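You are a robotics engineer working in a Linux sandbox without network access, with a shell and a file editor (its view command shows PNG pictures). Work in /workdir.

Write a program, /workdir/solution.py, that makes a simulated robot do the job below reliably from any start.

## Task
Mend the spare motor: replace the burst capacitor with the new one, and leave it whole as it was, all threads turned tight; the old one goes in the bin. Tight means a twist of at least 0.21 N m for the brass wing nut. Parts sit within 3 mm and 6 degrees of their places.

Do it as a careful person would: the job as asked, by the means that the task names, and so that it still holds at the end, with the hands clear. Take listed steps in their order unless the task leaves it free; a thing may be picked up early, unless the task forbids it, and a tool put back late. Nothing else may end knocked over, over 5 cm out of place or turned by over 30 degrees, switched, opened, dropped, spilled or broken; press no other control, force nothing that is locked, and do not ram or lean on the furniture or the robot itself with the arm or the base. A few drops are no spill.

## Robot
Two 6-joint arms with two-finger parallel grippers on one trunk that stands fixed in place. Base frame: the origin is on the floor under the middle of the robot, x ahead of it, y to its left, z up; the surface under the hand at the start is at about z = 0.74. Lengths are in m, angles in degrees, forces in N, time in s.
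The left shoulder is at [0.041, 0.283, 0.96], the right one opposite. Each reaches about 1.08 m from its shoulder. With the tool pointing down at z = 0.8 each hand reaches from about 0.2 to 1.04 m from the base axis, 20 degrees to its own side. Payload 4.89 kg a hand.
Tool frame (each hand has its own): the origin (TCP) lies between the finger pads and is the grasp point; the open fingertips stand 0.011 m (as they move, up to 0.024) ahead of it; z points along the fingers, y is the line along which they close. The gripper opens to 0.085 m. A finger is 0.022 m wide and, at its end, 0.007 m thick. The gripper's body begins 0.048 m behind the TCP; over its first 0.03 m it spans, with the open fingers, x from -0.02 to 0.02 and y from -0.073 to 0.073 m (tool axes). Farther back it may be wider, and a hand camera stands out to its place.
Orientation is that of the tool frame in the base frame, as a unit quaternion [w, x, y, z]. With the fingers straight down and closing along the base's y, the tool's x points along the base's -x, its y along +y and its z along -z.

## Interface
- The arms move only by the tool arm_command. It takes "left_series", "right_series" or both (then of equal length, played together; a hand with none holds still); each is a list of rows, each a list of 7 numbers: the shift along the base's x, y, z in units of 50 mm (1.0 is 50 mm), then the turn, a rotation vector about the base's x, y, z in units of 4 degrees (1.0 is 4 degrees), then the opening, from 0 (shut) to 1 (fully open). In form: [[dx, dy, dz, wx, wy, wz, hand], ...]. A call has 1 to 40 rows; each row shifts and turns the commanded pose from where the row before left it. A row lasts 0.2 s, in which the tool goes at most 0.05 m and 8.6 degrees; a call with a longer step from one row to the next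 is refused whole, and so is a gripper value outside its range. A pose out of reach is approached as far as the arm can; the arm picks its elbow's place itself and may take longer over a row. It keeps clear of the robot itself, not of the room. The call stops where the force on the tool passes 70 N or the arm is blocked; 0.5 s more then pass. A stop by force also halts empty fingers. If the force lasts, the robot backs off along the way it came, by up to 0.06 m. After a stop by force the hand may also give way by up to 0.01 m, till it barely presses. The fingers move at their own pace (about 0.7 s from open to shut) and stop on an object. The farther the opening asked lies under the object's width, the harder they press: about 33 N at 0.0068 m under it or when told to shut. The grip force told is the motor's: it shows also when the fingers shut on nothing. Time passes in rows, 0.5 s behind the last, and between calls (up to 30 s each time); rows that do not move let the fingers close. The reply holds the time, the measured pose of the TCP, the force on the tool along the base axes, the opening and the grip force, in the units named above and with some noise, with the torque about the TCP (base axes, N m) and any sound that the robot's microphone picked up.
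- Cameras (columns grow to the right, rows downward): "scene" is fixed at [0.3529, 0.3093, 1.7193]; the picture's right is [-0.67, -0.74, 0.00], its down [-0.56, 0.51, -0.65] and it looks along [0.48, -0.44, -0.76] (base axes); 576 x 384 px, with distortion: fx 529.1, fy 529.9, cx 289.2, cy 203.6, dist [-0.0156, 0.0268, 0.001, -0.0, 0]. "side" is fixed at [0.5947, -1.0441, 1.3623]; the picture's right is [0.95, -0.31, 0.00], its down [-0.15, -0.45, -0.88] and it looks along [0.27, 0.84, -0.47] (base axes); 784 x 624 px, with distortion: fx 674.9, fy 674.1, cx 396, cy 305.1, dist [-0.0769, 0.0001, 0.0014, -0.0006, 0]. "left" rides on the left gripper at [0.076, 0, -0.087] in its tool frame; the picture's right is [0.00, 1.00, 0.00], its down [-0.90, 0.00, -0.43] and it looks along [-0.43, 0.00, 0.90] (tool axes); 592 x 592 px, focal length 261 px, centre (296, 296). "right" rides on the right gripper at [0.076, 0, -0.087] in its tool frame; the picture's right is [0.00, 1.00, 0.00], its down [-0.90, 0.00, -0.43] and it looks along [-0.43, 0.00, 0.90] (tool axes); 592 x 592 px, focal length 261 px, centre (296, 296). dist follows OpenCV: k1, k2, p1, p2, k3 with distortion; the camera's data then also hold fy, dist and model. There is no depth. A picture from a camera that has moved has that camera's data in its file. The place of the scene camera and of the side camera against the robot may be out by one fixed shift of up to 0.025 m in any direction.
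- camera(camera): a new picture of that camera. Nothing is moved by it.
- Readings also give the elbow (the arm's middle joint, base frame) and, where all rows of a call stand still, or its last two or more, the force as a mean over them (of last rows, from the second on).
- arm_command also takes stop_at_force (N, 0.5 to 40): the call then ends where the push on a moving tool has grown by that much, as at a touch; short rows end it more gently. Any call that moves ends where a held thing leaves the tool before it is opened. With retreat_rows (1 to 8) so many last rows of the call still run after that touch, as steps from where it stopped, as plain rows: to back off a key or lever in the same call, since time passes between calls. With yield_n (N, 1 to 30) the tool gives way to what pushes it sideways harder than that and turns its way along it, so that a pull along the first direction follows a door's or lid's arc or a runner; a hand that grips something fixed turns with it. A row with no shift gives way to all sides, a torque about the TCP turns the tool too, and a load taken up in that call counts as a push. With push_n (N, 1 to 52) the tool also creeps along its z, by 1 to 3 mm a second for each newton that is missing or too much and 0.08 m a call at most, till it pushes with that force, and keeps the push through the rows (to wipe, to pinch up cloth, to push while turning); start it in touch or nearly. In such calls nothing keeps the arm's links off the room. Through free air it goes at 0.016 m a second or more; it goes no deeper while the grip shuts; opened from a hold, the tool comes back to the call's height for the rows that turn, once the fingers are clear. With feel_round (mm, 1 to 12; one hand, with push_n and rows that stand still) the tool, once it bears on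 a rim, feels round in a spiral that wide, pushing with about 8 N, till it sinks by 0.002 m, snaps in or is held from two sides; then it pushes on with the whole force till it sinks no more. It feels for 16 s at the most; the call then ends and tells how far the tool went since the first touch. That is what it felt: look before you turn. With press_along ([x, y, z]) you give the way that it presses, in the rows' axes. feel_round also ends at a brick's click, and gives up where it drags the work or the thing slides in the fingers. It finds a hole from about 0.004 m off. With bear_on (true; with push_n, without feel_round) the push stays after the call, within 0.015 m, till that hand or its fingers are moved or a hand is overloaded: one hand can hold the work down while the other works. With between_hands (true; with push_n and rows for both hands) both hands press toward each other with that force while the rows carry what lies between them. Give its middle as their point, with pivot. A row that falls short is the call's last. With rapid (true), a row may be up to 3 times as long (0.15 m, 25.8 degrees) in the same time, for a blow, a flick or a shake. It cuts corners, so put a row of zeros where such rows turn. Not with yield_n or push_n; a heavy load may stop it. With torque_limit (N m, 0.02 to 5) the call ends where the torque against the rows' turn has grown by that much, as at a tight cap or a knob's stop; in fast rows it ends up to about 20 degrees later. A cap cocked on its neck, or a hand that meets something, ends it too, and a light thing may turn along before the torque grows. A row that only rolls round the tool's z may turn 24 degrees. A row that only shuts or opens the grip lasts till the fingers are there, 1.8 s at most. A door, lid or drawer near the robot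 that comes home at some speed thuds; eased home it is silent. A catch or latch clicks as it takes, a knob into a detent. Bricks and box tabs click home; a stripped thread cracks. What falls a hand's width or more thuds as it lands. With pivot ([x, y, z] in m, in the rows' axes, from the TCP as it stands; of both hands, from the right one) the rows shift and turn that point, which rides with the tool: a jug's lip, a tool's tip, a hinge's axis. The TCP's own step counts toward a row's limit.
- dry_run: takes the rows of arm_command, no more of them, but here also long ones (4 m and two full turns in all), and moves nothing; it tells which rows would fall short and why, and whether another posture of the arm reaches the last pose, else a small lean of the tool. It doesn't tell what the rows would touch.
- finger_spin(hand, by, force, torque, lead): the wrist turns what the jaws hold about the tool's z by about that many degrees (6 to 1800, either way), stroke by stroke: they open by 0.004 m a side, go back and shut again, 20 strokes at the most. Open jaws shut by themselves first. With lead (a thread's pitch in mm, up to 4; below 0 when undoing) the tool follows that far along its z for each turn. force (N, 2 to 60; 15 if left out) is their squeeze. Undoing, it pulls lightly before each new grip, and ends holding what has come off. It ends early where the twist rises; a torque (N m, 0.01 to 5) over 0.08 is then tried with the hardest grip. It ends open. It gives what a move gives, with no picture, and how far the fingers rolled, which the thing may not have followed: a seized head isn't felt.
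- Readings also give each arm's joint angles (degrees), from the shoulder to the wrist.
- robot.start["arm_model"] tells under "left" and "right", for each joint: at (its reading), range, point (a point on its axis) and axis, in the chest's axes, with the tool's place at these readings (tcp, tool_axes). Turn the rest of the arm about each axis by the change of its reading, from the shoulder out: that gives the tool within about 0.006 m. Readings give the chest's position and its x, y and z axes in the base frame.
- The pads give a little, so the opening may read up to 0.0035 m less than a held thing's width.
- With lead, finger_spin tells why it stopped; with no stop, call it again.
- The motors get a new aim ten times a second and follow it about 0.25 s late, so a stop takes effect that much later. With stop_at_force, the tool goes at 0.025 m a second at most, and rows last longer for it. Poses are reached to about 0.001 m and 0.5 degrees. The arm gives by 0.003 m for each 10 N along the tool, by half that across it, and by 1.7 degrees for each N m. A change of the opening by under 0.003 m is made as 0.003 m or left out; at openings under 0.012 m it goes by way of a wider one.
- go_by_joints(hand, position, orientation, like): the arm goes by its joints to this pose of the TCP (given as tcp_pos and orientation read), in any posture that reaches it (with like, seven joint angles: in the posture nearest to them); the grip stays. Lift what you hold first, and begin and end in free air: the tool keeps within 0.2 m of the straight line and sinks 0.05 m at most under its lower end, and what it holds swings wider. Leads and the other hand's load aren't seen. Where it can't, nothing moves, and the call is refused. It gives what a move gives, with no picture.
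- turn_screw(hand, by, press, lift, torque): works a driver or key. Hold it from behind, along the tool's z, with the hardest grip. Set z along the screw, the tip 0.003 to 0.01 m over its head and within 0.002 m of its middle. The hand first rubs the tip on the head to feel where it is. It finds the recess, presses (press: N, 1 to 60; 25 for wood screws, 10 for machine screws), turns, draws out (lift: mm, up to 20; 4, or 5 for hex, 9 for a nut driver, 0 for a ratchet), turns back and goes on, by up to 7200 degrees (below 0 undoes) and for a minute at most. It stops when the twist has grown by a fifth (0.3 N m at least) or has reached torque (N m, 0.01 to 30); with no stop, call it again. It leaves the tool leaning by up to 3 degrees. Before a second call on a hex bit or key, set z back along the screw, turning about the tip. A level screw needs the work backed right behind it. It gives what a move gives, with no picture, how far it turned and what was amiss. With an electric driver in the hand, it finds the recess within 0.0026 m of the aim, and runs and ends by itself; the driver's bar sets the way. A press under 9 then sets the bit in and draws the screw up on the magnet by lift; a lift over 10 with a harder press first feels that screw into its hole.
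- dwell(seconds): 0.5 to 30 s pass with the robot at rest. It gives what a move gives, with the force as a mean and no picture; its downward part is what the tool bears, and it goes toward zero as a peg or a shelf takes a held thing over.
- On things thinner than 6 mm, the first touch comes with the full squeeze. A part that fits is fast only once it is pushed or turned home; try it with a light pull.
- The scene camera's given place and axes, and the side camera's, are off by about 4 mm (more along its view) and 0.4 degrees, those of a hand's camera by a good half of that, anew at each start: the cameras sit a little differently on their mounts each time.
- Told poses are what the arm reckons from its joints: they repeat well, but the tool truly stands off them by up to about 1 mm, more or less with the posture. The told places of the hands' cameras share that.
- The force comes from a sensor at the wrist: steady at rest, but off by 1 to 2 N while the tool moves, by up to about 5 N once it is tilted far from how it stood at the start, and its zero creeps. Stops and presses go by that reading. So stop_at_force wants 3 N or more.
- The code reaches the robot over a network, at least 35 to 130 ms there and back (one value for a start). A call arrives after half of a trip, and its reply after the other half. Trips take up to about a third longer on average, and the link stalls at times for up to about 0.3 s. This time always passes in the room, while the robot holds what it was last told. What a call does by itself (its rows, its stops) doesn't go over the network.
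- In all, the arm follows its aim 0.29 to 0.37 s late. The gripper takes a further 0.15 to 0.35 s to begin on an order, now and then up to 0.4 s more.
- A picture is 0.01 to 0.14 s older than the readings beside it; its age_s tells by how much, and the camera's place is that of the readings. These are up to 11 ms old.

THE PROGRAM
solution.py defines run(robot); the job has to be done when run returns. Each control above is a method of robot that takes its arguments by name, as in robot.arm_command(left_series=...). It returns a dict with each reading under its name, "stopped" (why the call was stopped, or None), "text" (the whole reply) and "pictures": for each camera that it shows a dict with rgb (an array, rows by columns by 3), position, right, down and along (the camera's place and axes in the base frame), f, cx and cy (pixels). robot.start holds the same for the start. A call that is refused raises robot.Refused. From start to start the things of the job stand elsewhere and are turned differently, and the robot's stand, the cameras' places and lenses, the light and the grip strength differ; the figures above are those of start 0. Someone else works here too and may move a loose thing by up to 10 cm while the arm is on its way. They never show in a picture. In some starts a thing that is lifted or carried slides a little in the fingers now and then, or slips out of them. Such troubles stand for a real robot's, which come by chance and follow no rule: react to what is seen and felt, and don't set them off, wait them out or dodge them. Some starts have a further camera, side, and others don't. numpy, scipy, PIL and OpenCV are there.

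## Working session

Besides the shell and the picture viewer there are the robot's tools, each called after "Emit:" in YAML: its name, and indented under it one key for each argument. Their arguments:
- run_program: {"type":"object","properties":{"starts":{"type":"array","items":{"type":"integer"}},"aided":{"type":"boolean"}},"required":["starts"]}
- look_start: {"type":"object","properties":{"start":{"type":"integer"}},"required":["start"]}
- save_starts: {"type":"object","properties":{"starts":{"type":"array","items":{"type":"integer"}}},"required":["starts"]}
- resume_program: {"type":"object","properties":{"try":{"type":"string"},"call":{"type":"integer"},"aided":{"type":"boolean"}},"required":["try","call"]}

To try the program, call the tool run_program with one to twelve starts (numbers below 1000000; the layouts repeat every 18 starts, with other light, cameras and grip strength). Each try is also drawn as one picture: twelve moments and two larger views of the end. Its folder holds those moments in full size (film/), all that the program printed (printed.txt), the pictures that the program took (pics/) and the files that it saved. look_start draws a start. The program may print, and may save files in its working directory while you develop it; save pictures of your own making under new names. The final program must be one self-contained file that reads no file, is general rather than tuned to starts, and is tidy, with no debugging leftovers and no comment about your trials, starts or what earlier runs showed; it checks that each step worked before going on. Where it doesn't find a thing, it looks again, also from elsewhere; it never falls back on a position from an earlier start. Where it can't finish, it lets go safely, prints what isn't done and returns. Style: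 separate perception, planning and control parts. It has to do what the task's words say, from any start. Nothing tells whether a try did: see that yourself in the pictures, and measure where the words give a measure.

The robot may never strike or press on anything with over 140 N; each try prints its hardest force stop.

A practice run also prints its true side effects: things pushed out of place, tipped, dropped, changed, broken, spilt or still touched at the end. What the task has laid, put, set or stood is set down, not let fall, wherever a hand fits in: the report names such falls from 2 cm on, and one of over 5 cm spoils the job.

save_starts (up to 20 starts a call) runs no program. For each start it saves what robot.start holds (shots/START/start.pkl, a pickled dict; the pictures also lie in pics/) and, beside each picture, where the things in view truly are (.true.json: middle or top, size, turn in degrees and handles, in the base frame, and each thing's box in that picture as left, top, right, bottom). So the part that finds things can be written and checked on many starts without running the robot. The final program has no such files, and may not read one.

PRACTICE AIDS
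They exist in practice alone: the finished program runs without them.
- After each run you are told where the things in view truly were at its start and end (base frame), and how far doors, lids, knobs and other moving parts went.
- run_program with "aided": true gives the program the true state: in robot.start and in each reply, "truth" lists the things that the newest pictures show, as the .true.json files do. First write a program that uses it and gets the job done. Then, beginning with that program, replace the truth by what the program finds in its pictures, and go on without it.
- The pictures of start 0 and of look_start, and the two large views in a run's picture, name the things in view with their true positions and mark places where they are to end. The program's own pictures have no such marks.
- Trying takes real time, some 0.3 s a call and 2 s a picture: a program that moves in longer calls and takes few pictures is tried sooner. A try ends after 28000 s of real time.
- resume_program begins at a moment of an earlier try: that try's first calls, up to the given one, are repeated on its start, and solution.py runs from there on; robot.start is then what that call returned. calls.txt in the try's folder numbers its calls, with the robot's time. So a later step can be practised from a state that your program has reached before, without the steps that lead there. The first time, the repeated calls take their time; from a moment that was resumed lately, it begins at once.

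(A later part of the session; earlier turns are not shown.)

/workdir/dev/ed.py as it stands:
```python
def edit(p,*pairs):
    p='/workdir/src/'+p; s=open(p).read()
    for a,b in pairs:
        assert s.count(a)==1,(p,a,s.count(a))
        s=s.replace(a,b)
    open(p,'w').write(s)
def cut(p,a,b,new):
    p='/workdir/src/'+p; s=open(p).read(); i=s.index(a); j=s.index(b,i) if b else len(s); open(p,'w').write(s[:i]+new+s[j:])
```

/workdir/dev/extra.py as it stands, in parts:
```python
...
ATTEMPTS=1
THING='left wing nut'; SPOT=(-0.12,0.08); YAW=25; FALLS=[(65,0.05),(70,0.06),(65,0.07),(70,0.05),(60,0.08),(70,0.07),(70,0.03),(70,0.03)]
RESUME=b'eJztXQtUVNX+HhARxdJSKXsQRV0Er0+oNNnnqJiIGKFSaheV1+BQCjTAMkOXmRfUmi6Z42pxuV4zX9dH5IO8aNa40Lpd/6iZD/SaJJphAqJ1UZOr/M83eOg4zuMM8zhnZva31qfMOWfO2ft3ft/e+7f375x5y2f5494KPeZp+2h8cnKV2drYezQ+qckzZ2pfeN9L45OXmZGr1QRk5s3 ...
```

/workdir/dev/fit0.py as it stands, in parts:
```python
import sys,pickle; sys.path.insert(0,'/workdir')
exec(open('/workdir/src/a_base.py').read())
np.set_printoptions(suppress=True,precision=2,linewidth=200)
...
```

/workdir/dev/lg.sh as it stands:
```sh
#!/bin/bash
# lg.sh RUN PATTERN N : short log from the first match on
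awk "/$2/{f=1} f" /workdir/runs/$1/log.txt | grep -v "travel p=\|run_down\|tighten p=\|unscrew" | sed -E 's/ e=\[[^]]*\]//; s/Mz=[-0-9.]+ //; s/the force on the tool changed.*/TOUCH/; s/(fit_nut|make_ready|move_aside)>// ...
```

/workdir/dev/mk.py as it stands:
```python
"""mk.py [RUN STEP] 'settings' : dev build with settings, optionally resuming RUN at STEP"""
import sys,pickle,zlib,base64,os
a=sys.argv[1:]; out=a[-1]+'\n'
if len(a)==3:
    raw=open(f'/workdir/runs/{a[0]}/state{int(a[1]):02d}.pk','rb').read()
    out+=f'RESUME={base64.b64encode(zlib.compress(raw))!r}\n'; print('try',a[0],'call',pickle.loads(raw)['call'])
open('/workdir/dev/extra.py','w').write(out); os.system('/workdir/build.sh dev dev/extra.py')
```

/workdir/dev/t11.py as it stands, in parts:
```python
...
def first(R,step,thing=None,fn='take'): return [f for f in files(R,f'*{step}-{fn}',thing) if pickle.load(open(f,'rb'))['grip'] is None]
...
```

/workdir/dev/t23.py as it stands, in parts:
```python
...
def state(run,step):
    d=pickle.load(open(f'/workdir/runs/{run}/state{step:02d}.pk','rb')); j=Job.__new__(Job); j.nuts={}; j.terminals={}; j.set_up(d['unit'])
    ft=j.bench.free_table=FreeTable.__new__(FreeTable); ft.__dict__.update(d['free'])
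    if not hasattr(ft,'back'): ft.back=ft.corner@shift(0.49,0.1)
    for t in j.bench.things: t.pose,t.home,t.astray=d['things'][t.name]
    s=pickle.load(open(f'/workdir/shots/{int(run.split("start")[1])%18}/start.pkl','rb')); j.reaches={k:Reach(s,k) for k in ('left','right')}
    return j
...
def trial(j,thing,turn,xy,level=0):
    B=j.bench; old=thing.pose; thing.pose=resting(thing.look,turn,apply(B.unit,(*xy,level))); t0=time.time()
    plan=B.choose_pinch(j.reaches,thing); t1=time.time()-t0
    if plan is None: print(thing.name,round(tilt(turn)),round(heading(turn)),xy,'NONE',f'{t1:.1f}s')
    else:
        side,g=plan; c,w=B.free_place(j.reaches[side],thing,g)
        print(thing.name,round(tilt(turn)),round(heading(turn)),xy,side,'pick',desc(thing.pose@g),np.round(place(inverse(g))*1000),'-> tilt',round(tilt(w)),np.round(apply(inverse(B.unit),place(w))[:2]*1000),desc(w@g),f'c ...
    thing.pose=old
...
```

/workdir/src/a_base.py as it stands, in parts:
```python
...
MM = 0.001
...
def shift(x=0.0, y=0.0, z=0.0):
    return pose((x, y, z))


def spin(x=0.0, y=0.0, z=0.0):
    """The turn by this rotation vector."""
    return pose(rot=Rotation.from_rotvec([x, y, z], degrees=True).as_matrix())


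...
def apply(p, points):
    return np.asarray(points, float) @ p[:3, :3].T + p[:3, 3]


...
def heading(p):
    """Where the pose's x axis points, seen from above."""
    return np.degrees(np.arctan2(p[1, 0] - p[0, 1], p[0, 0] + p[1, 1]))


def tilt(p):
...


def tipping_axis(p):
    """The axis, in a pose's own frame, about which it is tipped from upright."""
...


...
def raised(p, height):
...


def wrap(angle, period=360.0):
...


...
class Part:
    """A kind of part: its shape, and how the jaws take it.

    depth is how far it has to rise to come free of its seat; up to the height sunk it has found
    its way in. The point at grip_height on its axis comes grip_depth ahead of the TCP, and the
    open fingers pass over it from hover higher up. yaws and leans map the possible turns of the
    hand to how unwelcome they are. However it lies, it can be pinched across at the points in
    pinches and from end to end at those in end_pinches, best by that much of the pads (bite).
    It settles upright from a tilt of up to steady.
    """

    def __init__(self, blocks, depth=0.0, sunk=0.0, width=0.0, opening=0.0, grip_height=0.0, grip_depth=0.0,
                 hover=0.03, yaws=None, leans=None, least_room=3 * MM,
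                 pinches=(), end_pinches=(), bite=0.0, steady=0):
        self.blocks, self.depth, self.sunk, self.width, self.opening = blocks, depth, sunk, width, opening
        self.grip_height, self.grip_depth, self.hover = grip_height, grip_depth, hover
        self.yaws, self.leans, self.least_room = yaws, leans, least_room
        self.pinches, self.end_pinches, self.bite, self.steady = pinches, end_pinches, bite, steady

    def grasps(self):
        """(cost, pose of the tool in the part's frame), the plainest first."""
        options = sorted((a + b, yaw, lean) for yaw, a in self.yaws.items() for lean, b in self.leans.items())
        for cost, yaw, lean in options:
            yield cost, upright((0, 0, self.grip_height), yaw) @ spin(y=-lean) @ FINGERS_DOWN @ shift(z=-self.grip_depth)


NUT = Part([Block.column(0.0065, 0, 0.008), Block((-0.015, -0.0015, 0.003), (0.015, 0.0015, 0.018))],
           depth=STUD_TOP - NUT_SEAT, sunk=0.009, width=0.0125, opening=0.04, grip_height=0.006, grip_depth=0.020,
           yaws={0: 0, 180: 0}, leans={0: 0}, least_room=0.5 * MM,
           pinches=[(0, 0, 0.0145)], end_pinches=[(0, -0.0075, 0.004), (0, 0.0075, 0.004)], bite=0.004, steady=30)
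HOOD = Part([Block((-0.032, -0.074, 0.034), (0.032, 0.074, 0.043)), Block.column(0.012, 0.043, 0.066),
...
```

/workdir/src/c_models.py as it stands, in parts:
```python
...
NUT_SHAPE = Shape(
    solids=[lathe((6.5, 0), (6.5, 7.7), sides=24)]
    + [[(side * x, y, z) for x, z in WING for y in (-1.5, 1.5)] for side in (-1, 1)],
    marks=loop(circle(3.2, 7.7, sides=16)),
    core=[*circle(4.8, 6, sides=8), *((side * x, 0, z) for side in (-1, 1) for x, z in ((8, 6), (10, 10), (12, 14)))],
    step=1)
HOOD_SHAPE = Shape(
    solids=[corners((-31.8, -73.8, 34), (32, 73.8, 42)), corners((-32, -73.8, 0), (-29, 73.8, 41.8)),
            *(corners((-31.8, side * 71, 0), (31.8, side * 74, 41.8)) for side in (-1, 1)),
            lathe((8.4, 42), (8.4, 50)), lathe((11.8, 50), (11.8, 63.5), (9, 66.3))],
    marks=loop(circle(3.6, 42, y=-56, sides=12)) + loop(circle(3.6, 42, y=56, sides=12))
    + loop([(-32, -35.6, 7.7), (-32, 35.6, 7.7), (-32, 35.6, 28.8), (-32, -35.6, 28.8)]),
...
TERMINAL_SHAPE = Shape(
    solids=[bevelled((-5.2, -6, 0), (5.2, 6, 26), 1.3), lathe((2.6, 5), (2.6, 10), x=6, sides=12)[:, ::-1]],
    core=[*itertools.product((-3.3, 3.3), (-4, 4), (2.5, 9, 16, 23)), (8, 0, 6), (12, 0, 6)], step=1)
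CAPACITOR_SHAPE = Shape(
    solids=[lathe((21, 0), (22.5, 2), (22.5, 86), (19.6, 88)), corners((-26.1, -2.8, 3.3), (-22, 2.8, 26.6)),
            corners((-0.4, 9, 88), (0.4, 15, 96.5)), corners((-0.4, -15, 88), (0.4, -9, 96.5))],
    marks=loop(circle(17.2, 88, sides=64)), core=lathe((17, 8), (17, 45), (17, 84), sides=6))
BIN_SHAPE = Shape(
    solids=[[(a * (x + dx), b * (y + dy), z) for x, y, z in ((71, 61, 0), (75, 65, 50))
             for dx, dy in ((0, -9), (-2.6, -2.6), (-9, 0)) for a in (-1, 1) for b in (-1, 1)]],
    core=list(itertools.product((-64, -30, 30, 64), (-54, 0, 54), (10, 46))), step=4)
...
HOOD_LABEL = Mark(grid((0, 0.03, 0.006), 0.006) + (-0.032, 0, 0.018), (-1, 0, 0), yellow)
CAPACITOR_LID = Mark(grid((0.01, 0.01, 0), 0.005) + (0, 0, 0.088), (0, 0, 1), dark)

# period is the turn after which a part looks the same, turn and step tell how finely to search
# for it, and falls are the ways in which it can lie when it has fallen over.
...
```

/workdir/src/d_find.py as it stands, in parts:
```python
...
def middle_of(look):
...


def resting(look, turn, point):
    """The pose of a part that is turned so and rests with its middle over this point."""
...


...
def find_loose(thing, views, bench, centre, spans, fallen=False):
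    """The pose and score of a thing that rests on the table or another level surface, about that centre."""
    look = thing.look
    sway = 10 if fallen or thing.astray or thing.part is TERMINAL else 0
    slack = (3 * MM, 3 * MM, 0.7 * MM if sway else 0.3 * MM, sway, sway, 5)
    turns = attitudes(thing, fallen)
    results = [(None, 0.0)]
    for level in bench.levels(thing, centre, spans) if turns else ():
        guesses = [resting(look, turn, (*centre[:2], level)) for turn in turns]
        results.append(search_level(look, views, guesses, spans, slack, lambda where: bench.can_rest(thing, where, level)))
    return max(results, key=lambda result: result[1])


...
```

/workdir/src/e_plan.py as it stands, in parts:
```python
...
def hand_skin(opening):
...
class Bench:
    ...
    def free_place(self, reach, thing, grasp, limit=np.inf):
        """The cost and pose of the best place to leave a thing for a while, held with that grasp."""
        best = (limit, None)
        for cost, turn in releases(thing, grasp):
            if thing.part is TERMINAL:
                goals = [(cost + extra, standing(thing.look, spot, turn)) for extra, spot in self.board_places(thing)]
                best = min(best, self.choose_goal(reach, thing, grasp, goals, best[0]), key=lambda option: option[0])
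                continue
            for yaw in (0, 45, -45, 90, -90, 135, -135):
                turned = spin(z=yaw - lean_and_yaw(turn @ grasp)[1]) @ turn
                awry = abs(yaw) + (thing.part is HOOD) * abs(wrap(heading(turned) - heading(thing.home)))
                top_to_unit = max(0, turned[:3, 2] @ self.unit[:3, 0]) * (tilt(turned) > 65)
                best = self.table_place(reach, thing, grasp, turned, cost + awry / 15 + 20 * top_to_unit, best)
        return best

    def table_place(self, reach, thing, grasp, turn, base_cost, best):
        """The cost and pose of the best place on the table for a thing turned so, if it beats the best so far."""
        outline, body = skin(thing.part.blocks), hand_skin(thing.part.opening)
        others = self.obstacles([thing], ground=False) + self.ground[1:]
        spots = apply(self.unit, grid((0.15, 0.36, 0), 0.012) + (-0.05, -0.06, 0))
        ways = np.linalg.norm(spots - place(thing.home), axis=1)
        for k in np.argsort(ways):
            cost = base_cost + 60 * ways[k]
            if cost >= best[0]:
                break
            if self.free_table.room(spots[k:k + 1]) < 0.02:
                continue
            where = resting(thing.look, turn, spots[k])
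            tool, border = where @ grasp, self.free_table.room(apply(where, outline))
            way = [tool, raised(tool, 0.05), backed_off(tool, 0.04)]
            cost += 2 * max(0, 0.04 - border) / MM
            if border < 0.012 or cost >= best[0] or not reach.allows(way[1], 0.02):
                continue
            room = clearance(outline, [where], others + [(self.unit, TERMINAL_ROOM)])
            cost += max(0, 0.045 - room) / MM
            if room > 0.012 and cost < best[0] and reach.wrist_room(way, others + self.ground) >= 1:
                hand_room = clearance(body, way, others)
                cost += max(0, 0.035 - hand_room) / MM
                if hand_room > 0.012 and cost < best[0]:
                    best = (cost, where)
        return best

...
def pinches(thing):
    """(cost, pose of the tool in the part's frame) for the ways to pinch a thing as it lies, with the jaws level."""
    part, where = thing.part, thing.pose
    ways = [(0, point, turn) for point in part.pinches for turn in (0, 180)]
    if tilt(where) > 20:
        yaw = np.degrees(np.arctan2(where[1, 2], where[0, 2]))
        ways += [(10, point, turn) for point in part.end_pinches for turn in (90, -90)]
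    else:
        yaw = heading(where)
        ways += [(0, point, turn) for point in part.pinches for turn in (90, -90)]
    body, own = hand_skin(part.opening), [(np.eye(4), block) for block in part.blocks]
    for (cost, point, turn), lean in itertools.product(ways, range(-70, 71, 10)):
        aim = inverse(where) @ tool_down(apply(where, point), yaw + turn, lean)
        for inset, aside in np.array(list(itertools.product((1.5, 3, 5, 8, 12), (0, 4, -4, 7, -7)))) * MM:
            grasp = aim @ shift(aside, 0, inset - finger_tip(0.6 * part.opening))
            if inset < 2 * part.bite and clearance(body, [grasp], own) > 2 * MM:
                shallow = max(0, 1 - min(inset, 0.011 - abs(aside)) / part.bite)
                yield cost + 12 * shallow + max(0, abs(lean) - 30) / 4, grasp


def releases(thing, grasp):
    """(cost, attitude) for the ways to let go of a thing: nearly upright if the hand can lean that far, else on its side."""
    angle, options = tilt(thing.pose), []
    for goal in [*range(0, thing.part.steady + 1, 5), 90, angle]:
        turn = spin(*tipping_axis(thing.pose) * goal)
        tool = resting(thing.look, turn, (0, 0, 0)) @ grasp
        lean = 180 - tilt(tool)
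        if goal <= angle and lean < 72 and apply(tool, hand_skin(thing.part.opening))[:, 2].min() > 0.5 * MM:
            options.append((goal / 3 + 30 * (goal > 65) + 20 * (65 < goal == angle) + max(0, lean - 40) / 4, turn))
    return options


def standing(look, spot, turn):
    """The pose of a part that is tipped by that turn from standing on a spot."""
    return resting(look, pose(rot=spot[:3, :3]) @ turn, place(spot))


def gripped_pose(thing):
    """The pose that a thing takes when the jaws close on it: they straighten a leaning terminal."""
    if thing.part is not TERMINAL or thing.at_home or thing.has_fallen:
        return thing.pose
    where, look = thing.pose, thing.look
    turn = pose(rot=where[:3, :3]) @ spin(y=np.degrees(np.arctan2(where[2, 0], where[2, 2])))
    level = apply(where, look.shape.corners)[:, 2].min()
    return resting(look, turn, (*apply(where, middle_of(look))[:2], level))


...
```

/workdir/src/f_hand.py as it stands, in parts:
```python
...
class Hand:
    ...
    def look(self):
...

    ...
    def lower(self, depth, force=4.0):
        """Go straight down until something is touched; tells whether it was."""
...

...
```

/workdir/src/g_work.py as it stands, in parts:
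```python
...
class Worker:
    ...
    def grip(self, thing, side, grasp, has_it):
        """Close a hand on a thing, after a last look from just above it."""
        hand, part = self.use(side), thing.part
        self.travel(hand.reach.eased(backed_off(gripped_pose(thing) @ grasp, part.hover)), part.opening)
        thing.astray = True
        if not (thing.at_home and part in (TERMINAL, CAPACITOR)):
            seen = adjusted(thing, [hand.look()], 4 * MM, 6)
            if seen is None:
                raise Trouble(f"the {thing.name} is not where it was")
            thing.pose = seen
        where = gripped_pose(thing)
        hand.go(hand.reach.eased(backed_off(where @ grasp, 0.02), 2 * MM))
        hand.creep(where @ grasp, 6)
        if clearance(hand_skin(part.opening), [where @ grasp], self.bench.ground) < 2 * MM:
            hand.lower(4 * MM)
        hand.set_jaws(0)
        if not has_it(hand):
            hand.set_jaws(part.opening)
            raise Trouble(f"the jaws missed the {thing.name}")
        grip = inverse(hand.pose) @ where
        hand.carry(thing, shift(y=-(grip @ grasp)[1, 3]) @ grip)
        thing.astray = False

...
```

```bash
cd /workdir && dev/lg.sh 034_start2 "DROP 0" 75 200 | grep -v "LOOK.*examine" | sed 's/, (\[0.755, -0.056, 0.9\], 92.0, 0)//; s/left wing nut//'
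```

```text
  DROP 0
1032 l exp>back_off p=[583.5  81.9 828. ] yaw=-3.4 lean=[ -3.7 -64.8] F=[0.4, 2.9, 2.0] w=85.3   
  find  (0.015, 0.015) [648.3  91.3 748.6] y-144.3 t107 [0.3, 0.18, 0.58, 0.58] 1.1s ERR [-0.5 -0.7  1.2] -6.3
  LOOK 006_r_exp-grip  [([0.643, 0.098, 0.745], 42.0, 116)]
  adjusted  [649.8  91.2 748.6] y-143.4 t107 [0.48] 0.1s ERR [ 0.9 -0.9  1.2] -5.4
1064 r exp>_ma>grip p=[639.  101.7 786.1] yaw=-45.6 lean=[-14.4 -13.9] F=[0.7, -1.2, 1.9] w=40.0   
1067 r exp>_ma>grip>creep p=[638.6 101.2 766.3] yaw=-45.6 lean=[-14.4 -13.9] F=[0.6, -1.1, 1.0] w=40.0   
1068 r exp>_ma>grip>creep p=[640.1 101.7 766.4] yaw=-45.2 lean=[-14.2 -14.1] F=[0.4, -1.4, 1.3] w=40.0   
1069 r exp>_ma>grip>creep p=[639.6 102.1 767.4] yaw=-45.6 lean=[-14.4 -13.9] F=[0.3, -1.4, 1.4] w=40.0   
1071 r exp>_ma>grip>lower p=[639.3 102.2 766.3] yaw=-45.6 lean=[-14.4 -13.9] F=[-0.1, -0.9, 2.4] w=40.0   TOUCH
1072 r exp>_ma>grip>set_jaws p=[639.5 102.3 767. ] yaw=-45.6 lean=[-14.2 -14.1] F=[0.6, 0.1, 3.9] w=29.9   
1075 r exp>_ma>lift p=[638.8 102.2 785.5] yaw=-45.6 lean=[-14.2 -14.1] F=[0.6, -0.4, 0.8] w=29.9 h=-125.8  
  LOOK 007_r_exp-bring  [([0.644, 0.058, 0.774], -46.0, 39)]
  held  [-0.1 -0.  -0.3] 5.1 [0.48, 0.47] 0.1s ERR [ 0.8 -0.1  1.6] -1.7
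1083 r exp>_ma>park>set_down>bring>creep p=[630.4  45.8 778.5] yaw=-138.0 lean=[ 36.  -44.7] F=[4.3, -4.3, 2.4] w=29.9 h=-133.1  
1084 r exp>_ma>park>set_down>bring>creep p=[631.5  47.5 778.5] yaw=-138.0 lean=[ 36.  -44.7] F=[4.2, -3.9, 2.6] w=29.9 h=-133.1  
1086 r exp>_ma>park>set_down>lower p=[631.3  47.4 763.8] yaw=-138.0 lean=[ 36.1 -44.8] F=[4.8, -4.0, 3.6] w=29.9 h=-147.7  TOUCH
1088 r exp>_ma>park>set_down>let_go>set_jaws p=[631.3  47.3 763.8] yaw=-138.0 lean=[ 36.3 -44.6] F=[4.3, -4.2, 2.6] w=40.3   
1090 r exp>_ma>park>set_down>let_go>back_off p=[605.2  26.7 785.3] yaw=-138.1 lean=[ 36.3 -44.8] F=[4.9, -3.1, 2.3] w=40.3   
  find  (0.015, 0.015) [639.5  54.7 741. ] y-45.2 t2 [0.54, 0.3, 0.28] 0.9s ERR [-0.7 -1.1  1. ] 0.8
  LOOK 010_l_exp-grip  [([0.635, -0.021, 0.749], -52.0, 0)]
  adjusted  None [0.0] 0.1s 
  TROUBLE the  is not where it was
1119 l exp>recover>back_off p=[638.8  54.9 837.2] yaw=-45.5 lean=[-1.3 -0.7] F=[-0.9, 0.4, -0.5] w=40.0   
  find  (0.015, 0.015) None [0.0, 0.0] 0.9s 
  find  (0.13, 0.13) [635.4 -22.1 740.6] y-51.7 t7 [0.34, 0.31, 0.29, 0.22, 0.17, 0.26, 0.22, 0.17, 0.05, 0.04, 0.04, 0.05, 0.23, 0.2] 10.1s ERR [-0.2 -0.3  0.6] 0.3
  find  (0.015, 0.015) [635.9 -21.3 740.8] y-51.0 t1 [0.67, 0.28, 0.26, 0.26] 1.1s ERR [ 1.  -0.3  0.8] 1.0
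  LOOK 015_l_exp-grip  [([0.635, -0.021, 0.749], -52.0, 0)]
  adjusted  [634.5 -21.4 740.8] y-52.0 t1 [0.68] 0.1s ERR [-0.4 -0.4  0.8] -0.0
1173 l exp>take>grip p=[633.8 -20.9 785.4] yaw=-52.0 lean=[0.1 0.7] F=[-0.5, 0.4, 0.2] w=40.3   
1175 l exp>take>grip>creep p=[633.9 -20.7 766. ] yaw=-52.0 lean=[0.1 0.7] F=[-0.7, 0.5, 0.1] w=40.3   
1176 l exp>take>grip>creep p=[634.7 -21.4 766. ] yaw=-52.0 lean=[0.1 0.7] F=[-0.8, 0.5, 0.2] w=40.3   
1178 l exp>take>grip>creep p=[634.9 -21.5 766.8] yaw=-52.0 lean=[0.1 0.7] F=[-0.7, 0.5, -0.2] w=40.3   
1179 l exp>take>grip>set_jaws p=[634.8 -21.6 766.8] yaw=-51.8 lean=[0.6 0.5] F=[-0.8, 0.8, -0.2] w=12.8   
1182 l exp>lift p=[634.7 -21.4 787.1] yaw=-51.8 lean=[0.5 0.4] F=[-0.8, 0.7, -0.4] w=12.8 h=-131.8  
1189 l exp p=[620.6  85.  819.7] yaw=-21.1 lean=[-25.3 -65.2] F=[-0.2, 3.4, 2.2] w=85.3   
  DROP 1
1192 l exp>back_off p=[585.7  98.4 833.7] yaw=-21.1 lean=[-25.3 -65.3] F=[-0.3, 3.1, 2.0] w=85.3   
  find  (0.015, 0.015) [665.1  82.9 749.4] y-158.4 t107 [0.24, 0.58] 0.6s ERR [-0.2 -0.3  2. ] -0.4
  LOOK 018_l_exp-grip  [([0.662, 0.091, 0.745], 22.0, 116)]
  adjusted  [665.2  83.3 749.4] y-159.9 t107 [0.47] 0.1s ERR [0.1 0.1 2. ] -1.9
1224 l exp>_ma>grip p=[652.8 114.7 781.9] yaw=111.6 lean=[-37.2 -14.6] F=[-0.7, 1.8, 0.6] w=39.7   
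1227 l exp>_ma>grip>creep p=[657.9 103.1 766.1] yaw=111.6 lean=[-37.3 -14.7] F=[-0.9, 1.3, 0.8] w=39.7   
1228 l exp>_ma>grip>creep p=[656.4 104.2 766.2] yaw=111.9 lean=[-36.8 -15.2] F=[-0.6, 1.2, -0.1] w=39.7   
1229 l exp>_ma>grip>lower p=[656.4 104.2 764.3] yaw=112.0 lean=[-36.8 -15.1] F=[-1.0, 0.6, 0.6] w=39.7   TOUCH
1231 l exp>_ma>grip>set_jaws p=[656.2 104.7 765.8] yaw=112.0 lean=[-36.8 -15.2] F=[-1.2, 1.6, 1.4] w=0.0   the held thing left the tool; the commanded pose is now the 
1233 l exp>_ma>grip>set_jaws p=[656.2 104.7 765.8] yaw=112.0 lean=[-36.8 -15.2] F=[-0.9, 1.6, 0.8] w=0.0   
1234 l exp>_ma>grip>set_jaws p=[656.2 104.7 765.8] yaw=112.0 lean=[-36.8 -15.2] F=[-0.9, 1.3, 0.3] w=40.0   
  TROUBLE the jaws missed the 
1237 l exp>recover>back_off p=[646.4 128.5 796.2] yaw=112.0 lean=[-36.8 -15.1] F=[-0.8, 1.0, -0.1] w=40.0   
  find  (0.015, 0.015) [671.8  77.5 749.5] y166.0 t110 [0.29, 0.17, 0.55, 0.21] 1.0s ERR [-0.6 -0.4  1.6] -2.0
  LOOK 021_l_exp-grip  [([0.674, 0.086, 0.745], -12.0, 116)]
  adjusted  [671.3  77.8 749.5] y167.1 t110 [0.5] 0.1s ERR [-1.3 -0.1  1.6] -0.9
1260 l exp>_ma>grip p=[669.7  85.2 795.3] yaw=-9.9 lean=[ -3.3 -19.8] F=[0.0, 0.6, 0.9] w=40.0   
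1262 l exp>_ma>grip>creep p=[669.7  84.9 775.9] yaw=-9.9 lean=[ -3.5 -19.8] F=[-0.5, 0.7, 0.7] w=40.0   
1263 l exp>_ma>grip>creep p=[668.8  84.5 774.8] yaw=-9.9 lean=[ -3.5 -19.8] F=[-0.6, 0.6, 0.6] w=40.0   
1264 l exp>_ma>grip>creep p=[668.5  85.  775.9] yaw=-9.5 lean=[ -3.1 -19.6] F=[-0.3, 0.5, 0.5] w=40.0   
1266 l exp>_ma>grip>set_jaws p=[668.   84.6 777.5] yaw=-9.7 lean=[ -3.3 -19.6] F=[-1.4, 0.6, 4.2] w=0.0   
1268 l exp>_ma>grip>set_jaws p=[667.8  84.7 777.5] yaw=-9.5 lean=[ -3.1 -19.6] F=[-0.1, 0.3, 0.2] w=40.0   
  TROUBLE the jaws missed the 
1271 l exp>recover>back_off p=[668.3  84.4 815.6] yaw=-9.5 lean=[ -3.1 -19.6] F=[-0.2, 0.8, 0.2] w=40.0   
```

```bash
cd /workdir && python - <<'E'
exec(open('dev/ed.py').read())
cut('c_models.py','# period is the turn',None,'''# period is the turn after which a part looks the same, and turn and step tell how finely to search
# for it. falls are the ways in which it can lie when it has fallen over, give or take sway.
Look = namedtuple("Look", "shape colour period turn step falls sway mark", defaults=[(), 0, None])
NUT_LOOK = Look(NUT_SHAPE, brass, 180, 6, MM, [spin(x=90) @ spin(z=roll) for roll in range(-20, 21, 10)] + [spin(x=116)])
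HOOD_LOOK = Look(HOOD_SHAPE, hood_paint, 360, 4, 2.5 * MM,
                 [spin(y=angle) for angle in (-133, -90, 90, 133)] + [spin(x=-90), spin(x=90)], 10, HOOD_LABEL)
GREEN_TERMINAL_LOOK = Look(TERMINAL_SHAPE, green, 360, 20, 1.2 * MM, sway=10)
BLACK_TERMINAL_LOOK = GREEN_TERMINAL_LOOK._replace(colour=black)
NEW_CAPACITOR_LOOK = Look(CAPACITOR_SHAPE, grey, 360, 360, 1.5 * MM, [spin(y=90)], 10, CAPACITOR_LID)
OLD_CAPACITOR_LOOK = NEW_CAPACITOR_LOOK._replace(colour=grey_or_rust)
BIN_LOOK = Look(BIN_SHAPE, bin_paint, 180, 5, 3 * MM)
''')
edit('d_find.py',("sway = 10 if fallen or","sway = look.sway if fallen or"))
edit('a_base.py',("end_pinches=[(0, -0.0075, 0.004), (0, 0.0075, 0.004)]","end_pinches=[(0, 0, 0.009)]"))
edit('g_work.py',("self.bench.ground) < 2 * MM:\n            hand.lower(4 * MM)","self.bench.ground) < 3 * MM:\n            hand.lower(5 * MM)"))
E
cat > dev/t24.py <<'E'
exec(open('/workdir/dev/t23.py').read().split("if __name__")[0])
j=state('027_start2',13); n=j.nuts['left']
for xy in ((-0.12,0.08),(-0.08,0.08)):
  for yaw in (0,45,90,180,225,270):
    for t in (116,): trial(j,n,spin(z=yaw)@spin(x=t),xy)
E
python dev/t24.py;  python dev/mk.py 027_start2 13 "$(cat dev/x_fall.txt)
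THING='left wing nut'; SPOT=(-0.12,0.08); YAW=25; FALLS=[(65,0.05),(70,0.06),(65,0.07),(70,0.05),(60,0.08),(70,0.07),(70,0.03),(70,0.03)]"
```

```text
left wing nut 116 0 (-0.12, 0.08) right pick lean 30 yaw 90 [-7.  0. 23.] -> tilt 30 [-113.   57.] lean 56 yaw -135 c=34 3.8s
left wing nut 116 45 (-0.12, 0.08) left pick lean 0 yaw -45 [17. -0. 14.] -> tilt 90 [-122.  177.] lean 26 yaw -90 c=79 8.1s
left wing nut 116 90 (-0.12, 0.08) left pick lean 0 yaw -0 [17.  0. 14.] -> tilt 90 [-122.  177.] lean 26 yaw -90 c=79 7.3s
left wing nut 116 180 (-0.12, 0.08) left pick lean 30 yaw -90 [-7.  0. 23.] -> tilt 30 [-113.   63.] lean 56 yaw 135 c=34 4.4s
left wing nut 116 -135 (-0.12, 0.08) left pick lean 30 yaw -45 [-7.  0. 23.] -> tilt 30 [-113.   63.] lean 56 yaw 135 c=34 4.3s
left wing nut 116 -90 (-0.12, 0.08) left pick lean 30 yaw -0 [-7.  0. 23.] -> tilt 30 [-113.   63.] lean 56 yaw 135 c=34 4.6s
left wing nut 116 0 (-0.08, 0.08) left pick lean 20 yaw -0 [ 6.  8. 17.] -> tilt 116 [-110.   68.] lean 20 yaw -0 c=100 3.6s
left wing nut 116 45 (-0.08, 0.08) left pick lean 30 yaw 45 [ 2.  8. 18.] -> tilt 116 [-110.   68.] lean 30 yaw 0 c=100 5.1s
left wing nut 116 90 (-0.08, 0.08) right pick lean 20 yaw -0 [17.  0. 11.] -> tilt 90 [-134.  -51.] lean 46 yaw -90 c=86 5.3s
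left wing nut 116 180 (-0.08, 0.08) left pick lean 20 yaw 0 [ 6. -8. 17.] -> tilt 116 [-110.   52.] lean 20 yaw -0 c=100 3.7s
left wing nut 116 -135 (-0.08, 0.08) left pick lean 30 yaw -45 [-7.  0. 23.] -> tilt 30 [-113.   63.] lean 56 yaw 135 c=34 6.9s
left wing nut 116 -90 (-0.08, 0.08) left pick lean 30 yaw -0 [-7.  0. 23.] -> tilt 30 [-113.   63.] lean 56 yaw 135 c=34 6.9s
2095 solution.py
try 027_start2 call 400
```

Emit:
resume_program:
  try: "027_start2"
  call: 400
  aided: true

```text
start 2: the program ran to its end; ended at 1184 s after 62 calls; force stops 0; side effects: none; picture: runs/035_start2/film.png
truly, at the start (base frame, m): new capacitor middle [0.748, -0.175, 0.789], turned -61.0 degrees; green terminal hood middle [0.755, 0.0, 0.881], turned -90.0 degrees; brass wing nut middle [0.755, 0.056, 0.9], turned -90.0 degrees; brass wing nut middle [0.755, -0.056, 0.9], turned -90.0 degrees; burst capacitor middle [0.753, 0.0, 0.813], turned -90.0 degrees; scrap tray top [0.809, 0.324, 0.744], turned -87.0 degrees; green motor lead middle [0.81, -0.055, 0.829]
truly, at the end (base frame, m): new capacitor middle [0.753, 0.0, 0.813], turned -90.0 degrees; green terminal hood middle [0.755, -0.001, 0.881], turned -90.0 degrees; brass wing nut middle [0.68, 0.049, 0.745], turned 114.0 degrees; brass wing nut middle [0.755, -0.056, 0.9], turned 92.0 degrees; burst capacitor middle [0.818, 0.335, 0.793], turned -89.0 degrees; scrap tray top [0.809, 0.324, 0.744], turned -87.0 degrees
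0 ready after 0 moves; try 0 t 1006
1 ready after 0 moves; try 0 t 1039
  trouble: the left wing nut is not where it was 1046
1 ready after 0 moves; try 1 t 1080
    move_aside tilt 90 [-94.  52.   6.]
  trouble: there is no free place for the left wing nut 1164
  trouble: there is no free place for the left wing nut 1167
  trouble: there is no free place for the left wing nut 1169
```

```bash
cd /workdir && dev/lg.sh 035_start2 "DROP 1" 45 200 | grep -v "LOOK.*examine" | sed 's/, (\[0.755, -0.056, 0.9\], 92.0, 0)//; s/left wing nut//'; ls runs/035_start2/v*.png | tail -4
```

```text
  DROP 1
1104 l exp>back_off p=[585.7  98.5 833.6] yaw=-21.4 lean=[-25.7 -65.1] F=[0.5, 2.9, 1.8] w=85.3   
  find  (0.015, 0.015) None [0.15, 0.17] 0.6s 
  find  (0.13, 0.13) [661.5  51.4 747.9] y101.4 t90 [0.35, 0.28, 0.21, 0.31, 0.09, 0.12, 0.17, 0.17, 0.16, 0.04, 0.04, 0.04, 0.19, 0.19] 11.8s ERR [-0.   0.   2.1] -18.6
  find  (0.015, 0.015) [661.5  51.4 747.9] y100.3 t90 [0.3, 0.3, 0.52, 0.53] 1.2s ERR [ 0.1 -0.1  2.1] -19.7
  LOOK 016_l_exp-grip  [([0.669, 0.056, 0.746], 120.0, 90)]
  adjusted  [659.5  50.4 747.9] y99.3 t90 [0.57] 0.1s ERR [-1.9 -1.3  2.1] -20.7
1156 l exp>_ma>grip p=[660.1  52.2 784.5] yaw=29.8 lean=[ 14.7 -26.3] F=[-0.4, 1.5, 1.4] w=40.3   
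1158 l exp>_ma>grip>creep p=[668.6  57.5 767.6] yaw=29.8 lean=[ 14.7 -26.3] F=[-0.6, 1.3, 1.1] w=40.3   
1159 l exp>_ma>grip>creep p=[669.7  56.  767.6] yaw=29.0 lean=[ 14.7 -26.1] F=[-0.4, 1.3, 1.2] w=40.3   
1160 l exp>_ma>grip>lower p=[670.   55.8 764.8] yaw=29.0 lean=[ 14.7 -26.1] F=[-0.5, 1.8, 1.5] w=40.3   TOUCH
1162 l exp>_ma>grip>set_jaws p=[669.3  55.4 766.5] yaw=29.0 lean=[ 14.7 -26.1] F=[-1.9, 1.0, 4.6] w=11.9   
1164 l exp>_ma>lift p=[669.4  55.5 784.5] yaw=29.0 lean=[ 14.7 -26.1] F=[-0.5, 1.0, 0.5] w=11.9 h=-127.0  
  TROUBLE there is no free place for the 
1167 l exp>recover>lift p=[669.4  55.5 804.4] yaw=29.0 lean=[ 14.7 -26.1] F=[-0.6, 1.6, 0.8] w=11.9 h=-107.1  
  LOOK 017_l_exp-recover  [([0.67, 0.056, 0.791], 82.0, 74)]
  held  [0. 0. 0.] 0.0 [0.2, 0.24] 0.1s ERR [-2.5 -1.6 -5. ] 17.5
  TROUBLE there is no free place for the 
1169 l exp>recover>lift p=[669.3  55.6 824.1] yaw=29.0 lean=[ 14.7 -26.1] F=[-0.3, 1.0, 0.3] w=11.9 h=-87.4  
  LOOK 018_l_exp-recover  [([0.67, 0.056, 0.81], 82.0, 74)]
  held  [0. 0. 0.] 0.0 [0.21, 0.2] 0.1s ERR [-2.6 -1.5 -4.3] 17.4
  TROUBLE there is no free place for the 
1175 l leave>lower p=[669.5  55.4 766.5] yaw=29.0 lean=[ 14.7 -26.1] F=[-0.1, 1.4, 1.9] w=11.9 h=-145.0  TOUCH
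1176 l leave>let_go>set_jaws p=[669.5  55.5 766.5] yaw=29.0 lean=[ 14.7 -26.1] F=[-0.2, 1.4, 1.4] w=40.0   
1179 l leave>let_go>back_off p=[669.1  55.8 806.2] yaw=29.0 lean=[ 14.7 -26.1] F=[0.0, 1.4, 0.6] w=40.0   
runs/035_start2/v015_l_exp-examine.png
runs/035_start2/v016_l_exp-grip.png
runs/035_start2/v017_l_exp-recover.png
runs/035_start2/v018_l_exp-recover.png
```

```bash
cd /workdir && python - <<'E'
exec(open('dev/ed.py').read())
cut('e_plan.py','def releases(','def gripped_pose','''def releases(thing, grasp):
    """(cost, pose over the origin) for the ways to let go of a thing.

    It is nearly upright if the hand can lean that far, else on its side, and it may have a few
    millimetres to sink where the fingertips come down first.
    """
    angle, options = tilt(thing.pose), []
    for goal in [*range(0, thing.part.steady + 1, 5), 90, angle]:
        where = resting(thing.look, spin(*tipping_axis(thing.pose) * goal), (0, 0, 0))
        lean = 180 - tilt(where @ grasp)
        sink = max(0, MM - apply(where @ grasp, hand_skin(thing.part.opening))[:, 2].min())
        if goal <= angle and lean < 72 and sink < 8 * MM:
            cost = goal / 3 + 30 * (goal > 65) + 20 * (65 < goal == angle) + max(0, lean - 40) / 4 + 4 * sink / MM
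            options.append((cost, raised(where, sink)))
    return options


''')
edit('e_plan.py',("goals = [(cost + extra, standing(thing.look, spot, turn)) for","goals = [(cost + extra, spot @ turn) for"),
("where = resting(thing.look, turn, spots[k])","where = shift(*spots[k]) @ turn"))
E
python dev/t24.py | head -6;  python dev/mk.py 027_start2 13 "$(cat dev/x_fall.txt)
THING='left wing nut'; SPOT=(-0.12,0.08); YAW=25; SEED=1; FALLS=[(65,0.05),(70,0.06),(65,0.07),(70,0.05),(60,0.08),(70,0.07),(70,0.03),(70,0.03)]"
```

```text
left wing nut 116 0 (-0.12, 0.08) right pick lean 30 yaw 90 [-7.  0. 23.] -> tilt 30 [-113.   57.] lean 56 yaw -135 c=35 4.9s
left wing nut 116 45 (-0.12, 0.08) left pick lean 0 yaw -45 [17. -0. 14.] -> tilt 90 [-122.  177.] lean 26 yaw -90 c=79 7.7s
left wing nut 116 90 (-0.12, 0.08) left pick lean 0 yaw -0 [17.  0. 14.] -> tilt 90 [-122.  177.] lean 26 yaw -90 c=79 6.7s
left wing nut 116 180 (-0.12, 0.08) left pick lean 30 yaw -90 [-7.  0. 23.] -> tilt 30 [-113.   63.] lean 56 yaw 135 c=35 7.9s
left wing nut 116 -135 (-0.12, 0.08) left pick lean 30 yaw -45 [-7.  0. 23.] -> tilt 30 [-113.   63.] lean 56 yaw 135 c=35 8.0s
left wing nut 116 -90 (-0.12, 0.08) left pick lean 30 yaw -0 [-7.  0. 23.] -> tilt 30 [-113.   63.] lean 56 yaw 135 c=35 7.9s
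2095 solution.py
try 027_start2 call 400
```

Emit:
resume_program:
  try: "027_start2"
  call: 400
  aided: true

```text
start 2: the program ran to its end; ended at 1543 s after 176 calls; force stops 0; side effects: none; picture: runs/036_start2/film.png
truly, at the start (base frame, m): new capacitor middle [0.748, -0.175, 0.789], turned -61.0 degrees; green terminal hood middle [0.755, 0.0, 0.881], turned -90.0 degrees; brass wing nut middle [0.755, 0.056, 0.9], turned -90.0 degrees; brass wing nut middle [0.755, -0.056, 0.9], turned -90.0 degrees; burst capacitor middle [0.753, 0.0, 0.813], turned -90.0 degrees; scrap tray top [0.809, 0.324, 0.744], turned -87.0 degrees; green motor lead middle [0.81, -0.055, 0.829]
truly, at the end (base frame, m): new capacitor middle [0.753, 0.0, 0.813], turned -90.0 degrees; green terminal hood middle [0.755, -0.001, 0.881], turned -90.0 degrees; brass wing nut middle [0.69, 0.058, 0.746], turned -26.0 degrees; brass wing nut middle [0.755, -0.056, 0.9], turned 92.0 degrees; burst capacitor middle [0.818, 0.335, 0.793], turned -89.0 degrees; scrap tray top [0.809, 0.324, 0.744], turned -87.0 degrees
0 ready after 0 moves; try 0 t 1006
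    move_aside tilt 90 [-113.   91.    6.]
  trouble: the left wing nut slipped out of the fingers 1089
    move_aside tilt 116 [-100.   92.    9.]
    move_aside tilt 90 [-126.  205.    6.]
1 ready after 2 moves; try 1 t 1265
    move_aside tilt 116 [-72.  57.   9.]
    move_aside tilt 90 [-109.   56.    6.]
2 ready after 2 moves; try 0 t 1424
    move_aside tilt 90 [-62.  66.   6.]
  trouble: no hand can get at the left wing nut 1481
    move_aside tilt 90 [-62.  66.   6.]
  trouble: no hand can get at the left wing nut 1503
    move_aside tilt 90 [-62.  66.   6.]
  trouble: no hand can get at the left wing nut 1526
```

```bash
cd /workdir && dev/lg.sh 036_start2 "DROP 0" 100 200 | grep -v "LOOK.*examine\|creep\|back_off\|_ma>grip p" | sed 's/, (\[0.755, -0.056, 0.9\], 92.0, 0)//; s/left wing nut//' | head -48
```

```text
  DROP 0
  find  (0.015, 0.015) [642.6  90.2 747.8] y-116.8 t90 [0.21, 0.21, 0.55, 0.55, 0.26] 1.4s ERR [-0.2 -0.8  2. ] -17.8
  LOOK 006_r_exp-grip  [([0.634, 0.092, 0.746], 81.0, 90)]
  adjusted  [643.8  89.9 747.8] y-118.4 t90 [0.62] 0.1s ERR [ 1.1 -0.8  2. ] -19.4
1072 r exp>_ma>grip>lower p=[622.2  93.1 765.6] yaw=171.6 lean=[ -5.7 -39.3] F=[0.2, -2.4, 3.2] w=40.0   TOUCH
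1074 r exp>_ma>grip>set_jaws p=[622.3  92.9 766.2] yaw=171.6 lean=[ -5.7 -39.3] F=[0.0, -3.0, 5.0] w=29.3   
1076 r exp>_ma>lift p=[623.   92.9 785. ] yaw=171.6 lean=[ -5.7 -39.3] F=[1.5, -2.1, 2.5] w=29.3 h=-126.2  
  LOOK 007_r_exp-bring  [([0.645, 0.059, 0.773], -108.0, 10)]
  held  [0.2 0.1 0.4] 0.7 [0.57, 0.58] 0.1s ERR [ 0.3 -0.6  1.3] -2.1
  TROUBLE the  slipped out of the fingers
  find  (0.015, 0.015) None [0.0, 0.0] 0.8s 
  find  (0.13, 0.13) [655.5  90.5 750.6] y136.0 t116 [0.34, 0.22, 0.22, 0.2, 0.19, 0.28, 0.16, 0.16, 0.15, 0.04, 0.04, 0.05, 0.19, 0.18] 11.5s ERR [-1.  -0.8  2. ] -0.0
  find  (0.015, 0.015) [655.8  91.  750.5] y135.5 t116 [0.27, 0.2, 0.6, 0.6, 0.6] 1.4s ERR [-0.6 -0.4  1.9] -0.5
  LOOK 012_l_exp-grip  [([0.662, 0.097, 0.745], -44.0, 116)]
  adjusted  [656.5  90.9 750.5] y135.9 t116 [0.56] 0.1s ERR [-0.  -0.4  1.9] -0.1
1155 l exp>_ma>grip>lower p=[665.   99.1 764.8] yaw=-133.8 lean=[ 14.  -13.8] F=[-1.1, 1.5, 1.2] w=40.0   TOUCH
1157 l exp>_ma>grip>set_jaws p=[665.   99.1 765.9] yaw=-133.8 lean=[ 14.1 -13.8] F=[-1.1, 1.3, 3.4] w=29.9   
1159 l exp>_ma>lift p=[664.6  99.1 784.7] yaw=-133.8 lean=[ 14.1 -13.9] F=[-0.7, 1.1, 0.3] w=29.9 h=-123.5  
  LOOK 013_l_exp-bring  [([0.622, 0.205, 0.77], 89.0, 90)]
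  held  [-0.1 -0.4 -0. ] 10.1 [0.39, 0.36] 0.1s ERR [ 0.5 -0.8  1.4] -11.4
1182 l exp>_ma>park>set_down>lower p=[626.1 206.5 766.9] yaw=-1.6 lean=[-8.7 45.2] F=[-2.4, 0.7, 0.0] w=29.9 h=-144.7  TOUCH
1183 l exp>_ma>park>set_down>let_go>set_jaws p=[626.2 206.6 767.1] yaw=-1.6 lean=[-8.7 45.2] F=[-2.2, 1.0, -1.0] w=40.3   
  find  (0.015, 0.015) [629.7 204.2 748. ] y-68.1 t90 [0.18, 0.17, 0.57, 0.57, 0.37] 1.4s ERR [-0.1 -0.1  2.2] 19.9
  LOOK 016_r_exp-grip  [([0.621, 0.204, 0.746], 92.0, 90)]
  adjusted  [631. 204. 748.] y-69.8 t90 [0.62] 0.1s ERR [ 1.2 -0.   2.2] 18.2
1229 r exp>_ma>grip>lower p=[609.8 204.3 765.6] yaw=179.8 lean=[  0.  -39.9] F=[2.1, -2.7, 3.3] w=40.0   TOUCH
1230 r exp>_ma>grip>set_jaws p=[609.6 204.2 766.6] yaw=179.8 lean=[  0.  -39.9] F=[2.2, -2.4, 4.5] w=29.3   
1232 r exp>_ma>lift p=[609.1 203.9 785.1] yaw=179.8 lean=[  0.  -39.9] F=[1.7, -2.9, 2.6] w=29.3 h=-126.4  
  LOOK 017_r_exp-bring  [([0.646, 0.059, 0.773], -72.0, 10)]
  held  [ 0.1 -0.1  0.5] 4.5 [0.57, 0.58] 0.2s ERR [ 0.6 -0.2  1. ] -1.9
1244 r exp>_ma>park>set_down>lower p=[629.6  57.8 767.1] yaw=3.5 lean=[  4.6 -39.7] F=[2.4, -3.2, 3.0] w=29.3 h=-150.6  TOUCH
1246 r exp>_ma>park>set_down>let_go>set_jaws p=[629.6  57.8 767.1] yaw=3.5 lean=[  4.6 -39.7] F=[2.1, -3.3, 2.6] w=40.3   
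  find  (0.015, 0.015) [642.8  59.1 741.7] y-67.7 t0 [0.58, 0.25] 0.6s ERR [-0.2 -0.9  1.7] 0.3
  LOOK 020_l_exp-grip  [([0.643, 0.06, 0.749], -68.0, 0)]
  adjusted  [642.6  60.1 741.7] y-67.9 t0 [0.63] 0.1s ERR [-0.4  0.1  1.7] 0.1
1272 l exp>take>grip p=[642.9  59.9 787. ] yaw=-67.8 lean=[-0.5  0.1] F=[-0.8, 0.7, 0.4] w=40.0   
1277 l exp>take>grip>set_jaws p=[643.1  59.8 768. ] yaw=-68.3 lean=[-0.  -0.3] F=[-0.9, 0.7, -0.1] w=12.8   
1280 l exp>lift p=[642.8  59.8 787.8] yaw=-68.3 lean=[-0.  -0.3] F=[-0.5, 0.3, -0.6] w=12.8 h=-131.3  
1288 l exp p=[620.2  80.5 820.3] yaw=-6.8 lean=[ -7.8 -69.3] F=[0.1, 3.5, 2.4] w=85.3   
  DROP 1
  find  (0.015, 0.015) None [0.0, 0.0] 0.9s 
  find  (0.13, 0.13) [682.6  56.2 750.7] y178.2 t116 [0.28, 0.3, 0.21, 0.3, 0.1, 0.1, 0.12, 0.11, 0.1, 0.04, 0.04, 0.04, 0.15, 0.12] 9.6s ERR [-1.1  0.1  2.1] 0.2
  find  (0.015, 0.015) [683.3  56.  750.6] y178.4 t116 [0.28, 0.24, 0.23, 0.57, 0.57, 0.23] 1.7s ERR [-0.5 -0.1  2. ] 0.4
  LOOK 025_l_exp-grip  [([0.684, 0.064, 0.745], 178.0, 116)]
  adjusted  [682.3  56.  750.6] y178.8 t116 [0.61] 0.1s ERR [-1.5 -0.1  2. ] 0.8
1341 l exp>_ma>grip>lower p=[682.   64.5 764.7] yaw=-1.2 lean=[ -0.6 -20.5] F=[-0.9, 0.8, 3.1] w=40.0   
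1342 l exp>_ma>grip>set_jaws p=[682.   63.4 769.3] yaw=-1.0 lean=[ -0.8 -20.5] F=[-2.0, -0.4, 12.5] w=8.1   
1345 l exp>_ma>lift p=[682.1  64.6 783.5] yaw=-1.0 lean=[ -0.6 -20.3] F=[-0.9, 1.3, -0.1] w=8.1 h=-128.0  
```

```bash
cd /workdir && python - <<'E'
exec(open('dev/ed.py').read())
edit('e_plan.py',("""    ways = [(0, point, turn) for point in part.pinches for turn in (0, 180)]
    if tilt(where) > 20:
        yaw = np.degrees(np.arctan2(where[1, 2], where[0, 2]))
        ways += [(10, point, turn) for point in part.end_pinches for turn in (90, -90)]
    else:
        yaw = heading(where)
        ways += [(0, point, turn) for point in part.pinches for turn in (90, -90)]
""","""    if tilt(where) > 20:
        yaw, turns = np.degrees(np.arctan2(where[1, 2], where[0, 2])), (0, 180)
    else:
        yaw, turns = heading(where), (0, 180, 90, -90)
    ways = [(0, point, turn) for point in part.pinches for turn in turns]
    if part is NUT:     # it fits between the jaws whichever way they are turned
        ways += [(60 + abs(wrap(turn, 90)) / 3, middle_of(thing.look), turn) for turn in range(0, 360, 30) if turn not in turns]
"""))
edit('a_base.py',("""However it lies, it can be pinched across at the points in
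    pinches and from end to end at those in end_pinches, best by that much of the pads (bite).
    It settles upright from a tilt of up to steady.
""","""However it lies, it can be pinched at the points in pinches,
    best by that much of the pads (bite), and it settles upright from a tilt of up to steady.
"""),("least_room=3 * MM,\n                 pinches=(), end_pinches=(), bite=0.0, steady=0):","least_room=3 * MM, pinches=(), bite=0.0, steady=0):"),
("self.pinches, self.end_pinches, self.bite, self.steady = pinches, end_pinches, bite, steady","self.pinches, self.bite, self.steady = pinches, bite, steady"),
(" end_pinches=[(0, 0, 0.009)],",""))
E
cat > dev/t24.py <<'E'
exec(open('/workdir/dev/t23.py').read().split("if __name__")[0])
j=state('027_start2',13); n=j.nuts['left']
for xy,lv in (((-0.065,0.058),0),((-0.04,0.03),0.02),((-0.0,0.085),0.02),((0.045,0.085),0.02),((0.05,0.12),0.02)):
  for yaw in (0,45,90,225):
    for t in (90,116): trial(j,n,spin(z=yaw)@spin(x=t),xy,lv)
E
python dev/t24.py
```

```text
Still running in the background as job /tmp/bash_jobs.1000/22cd700a24d0 (pid 6678).
```

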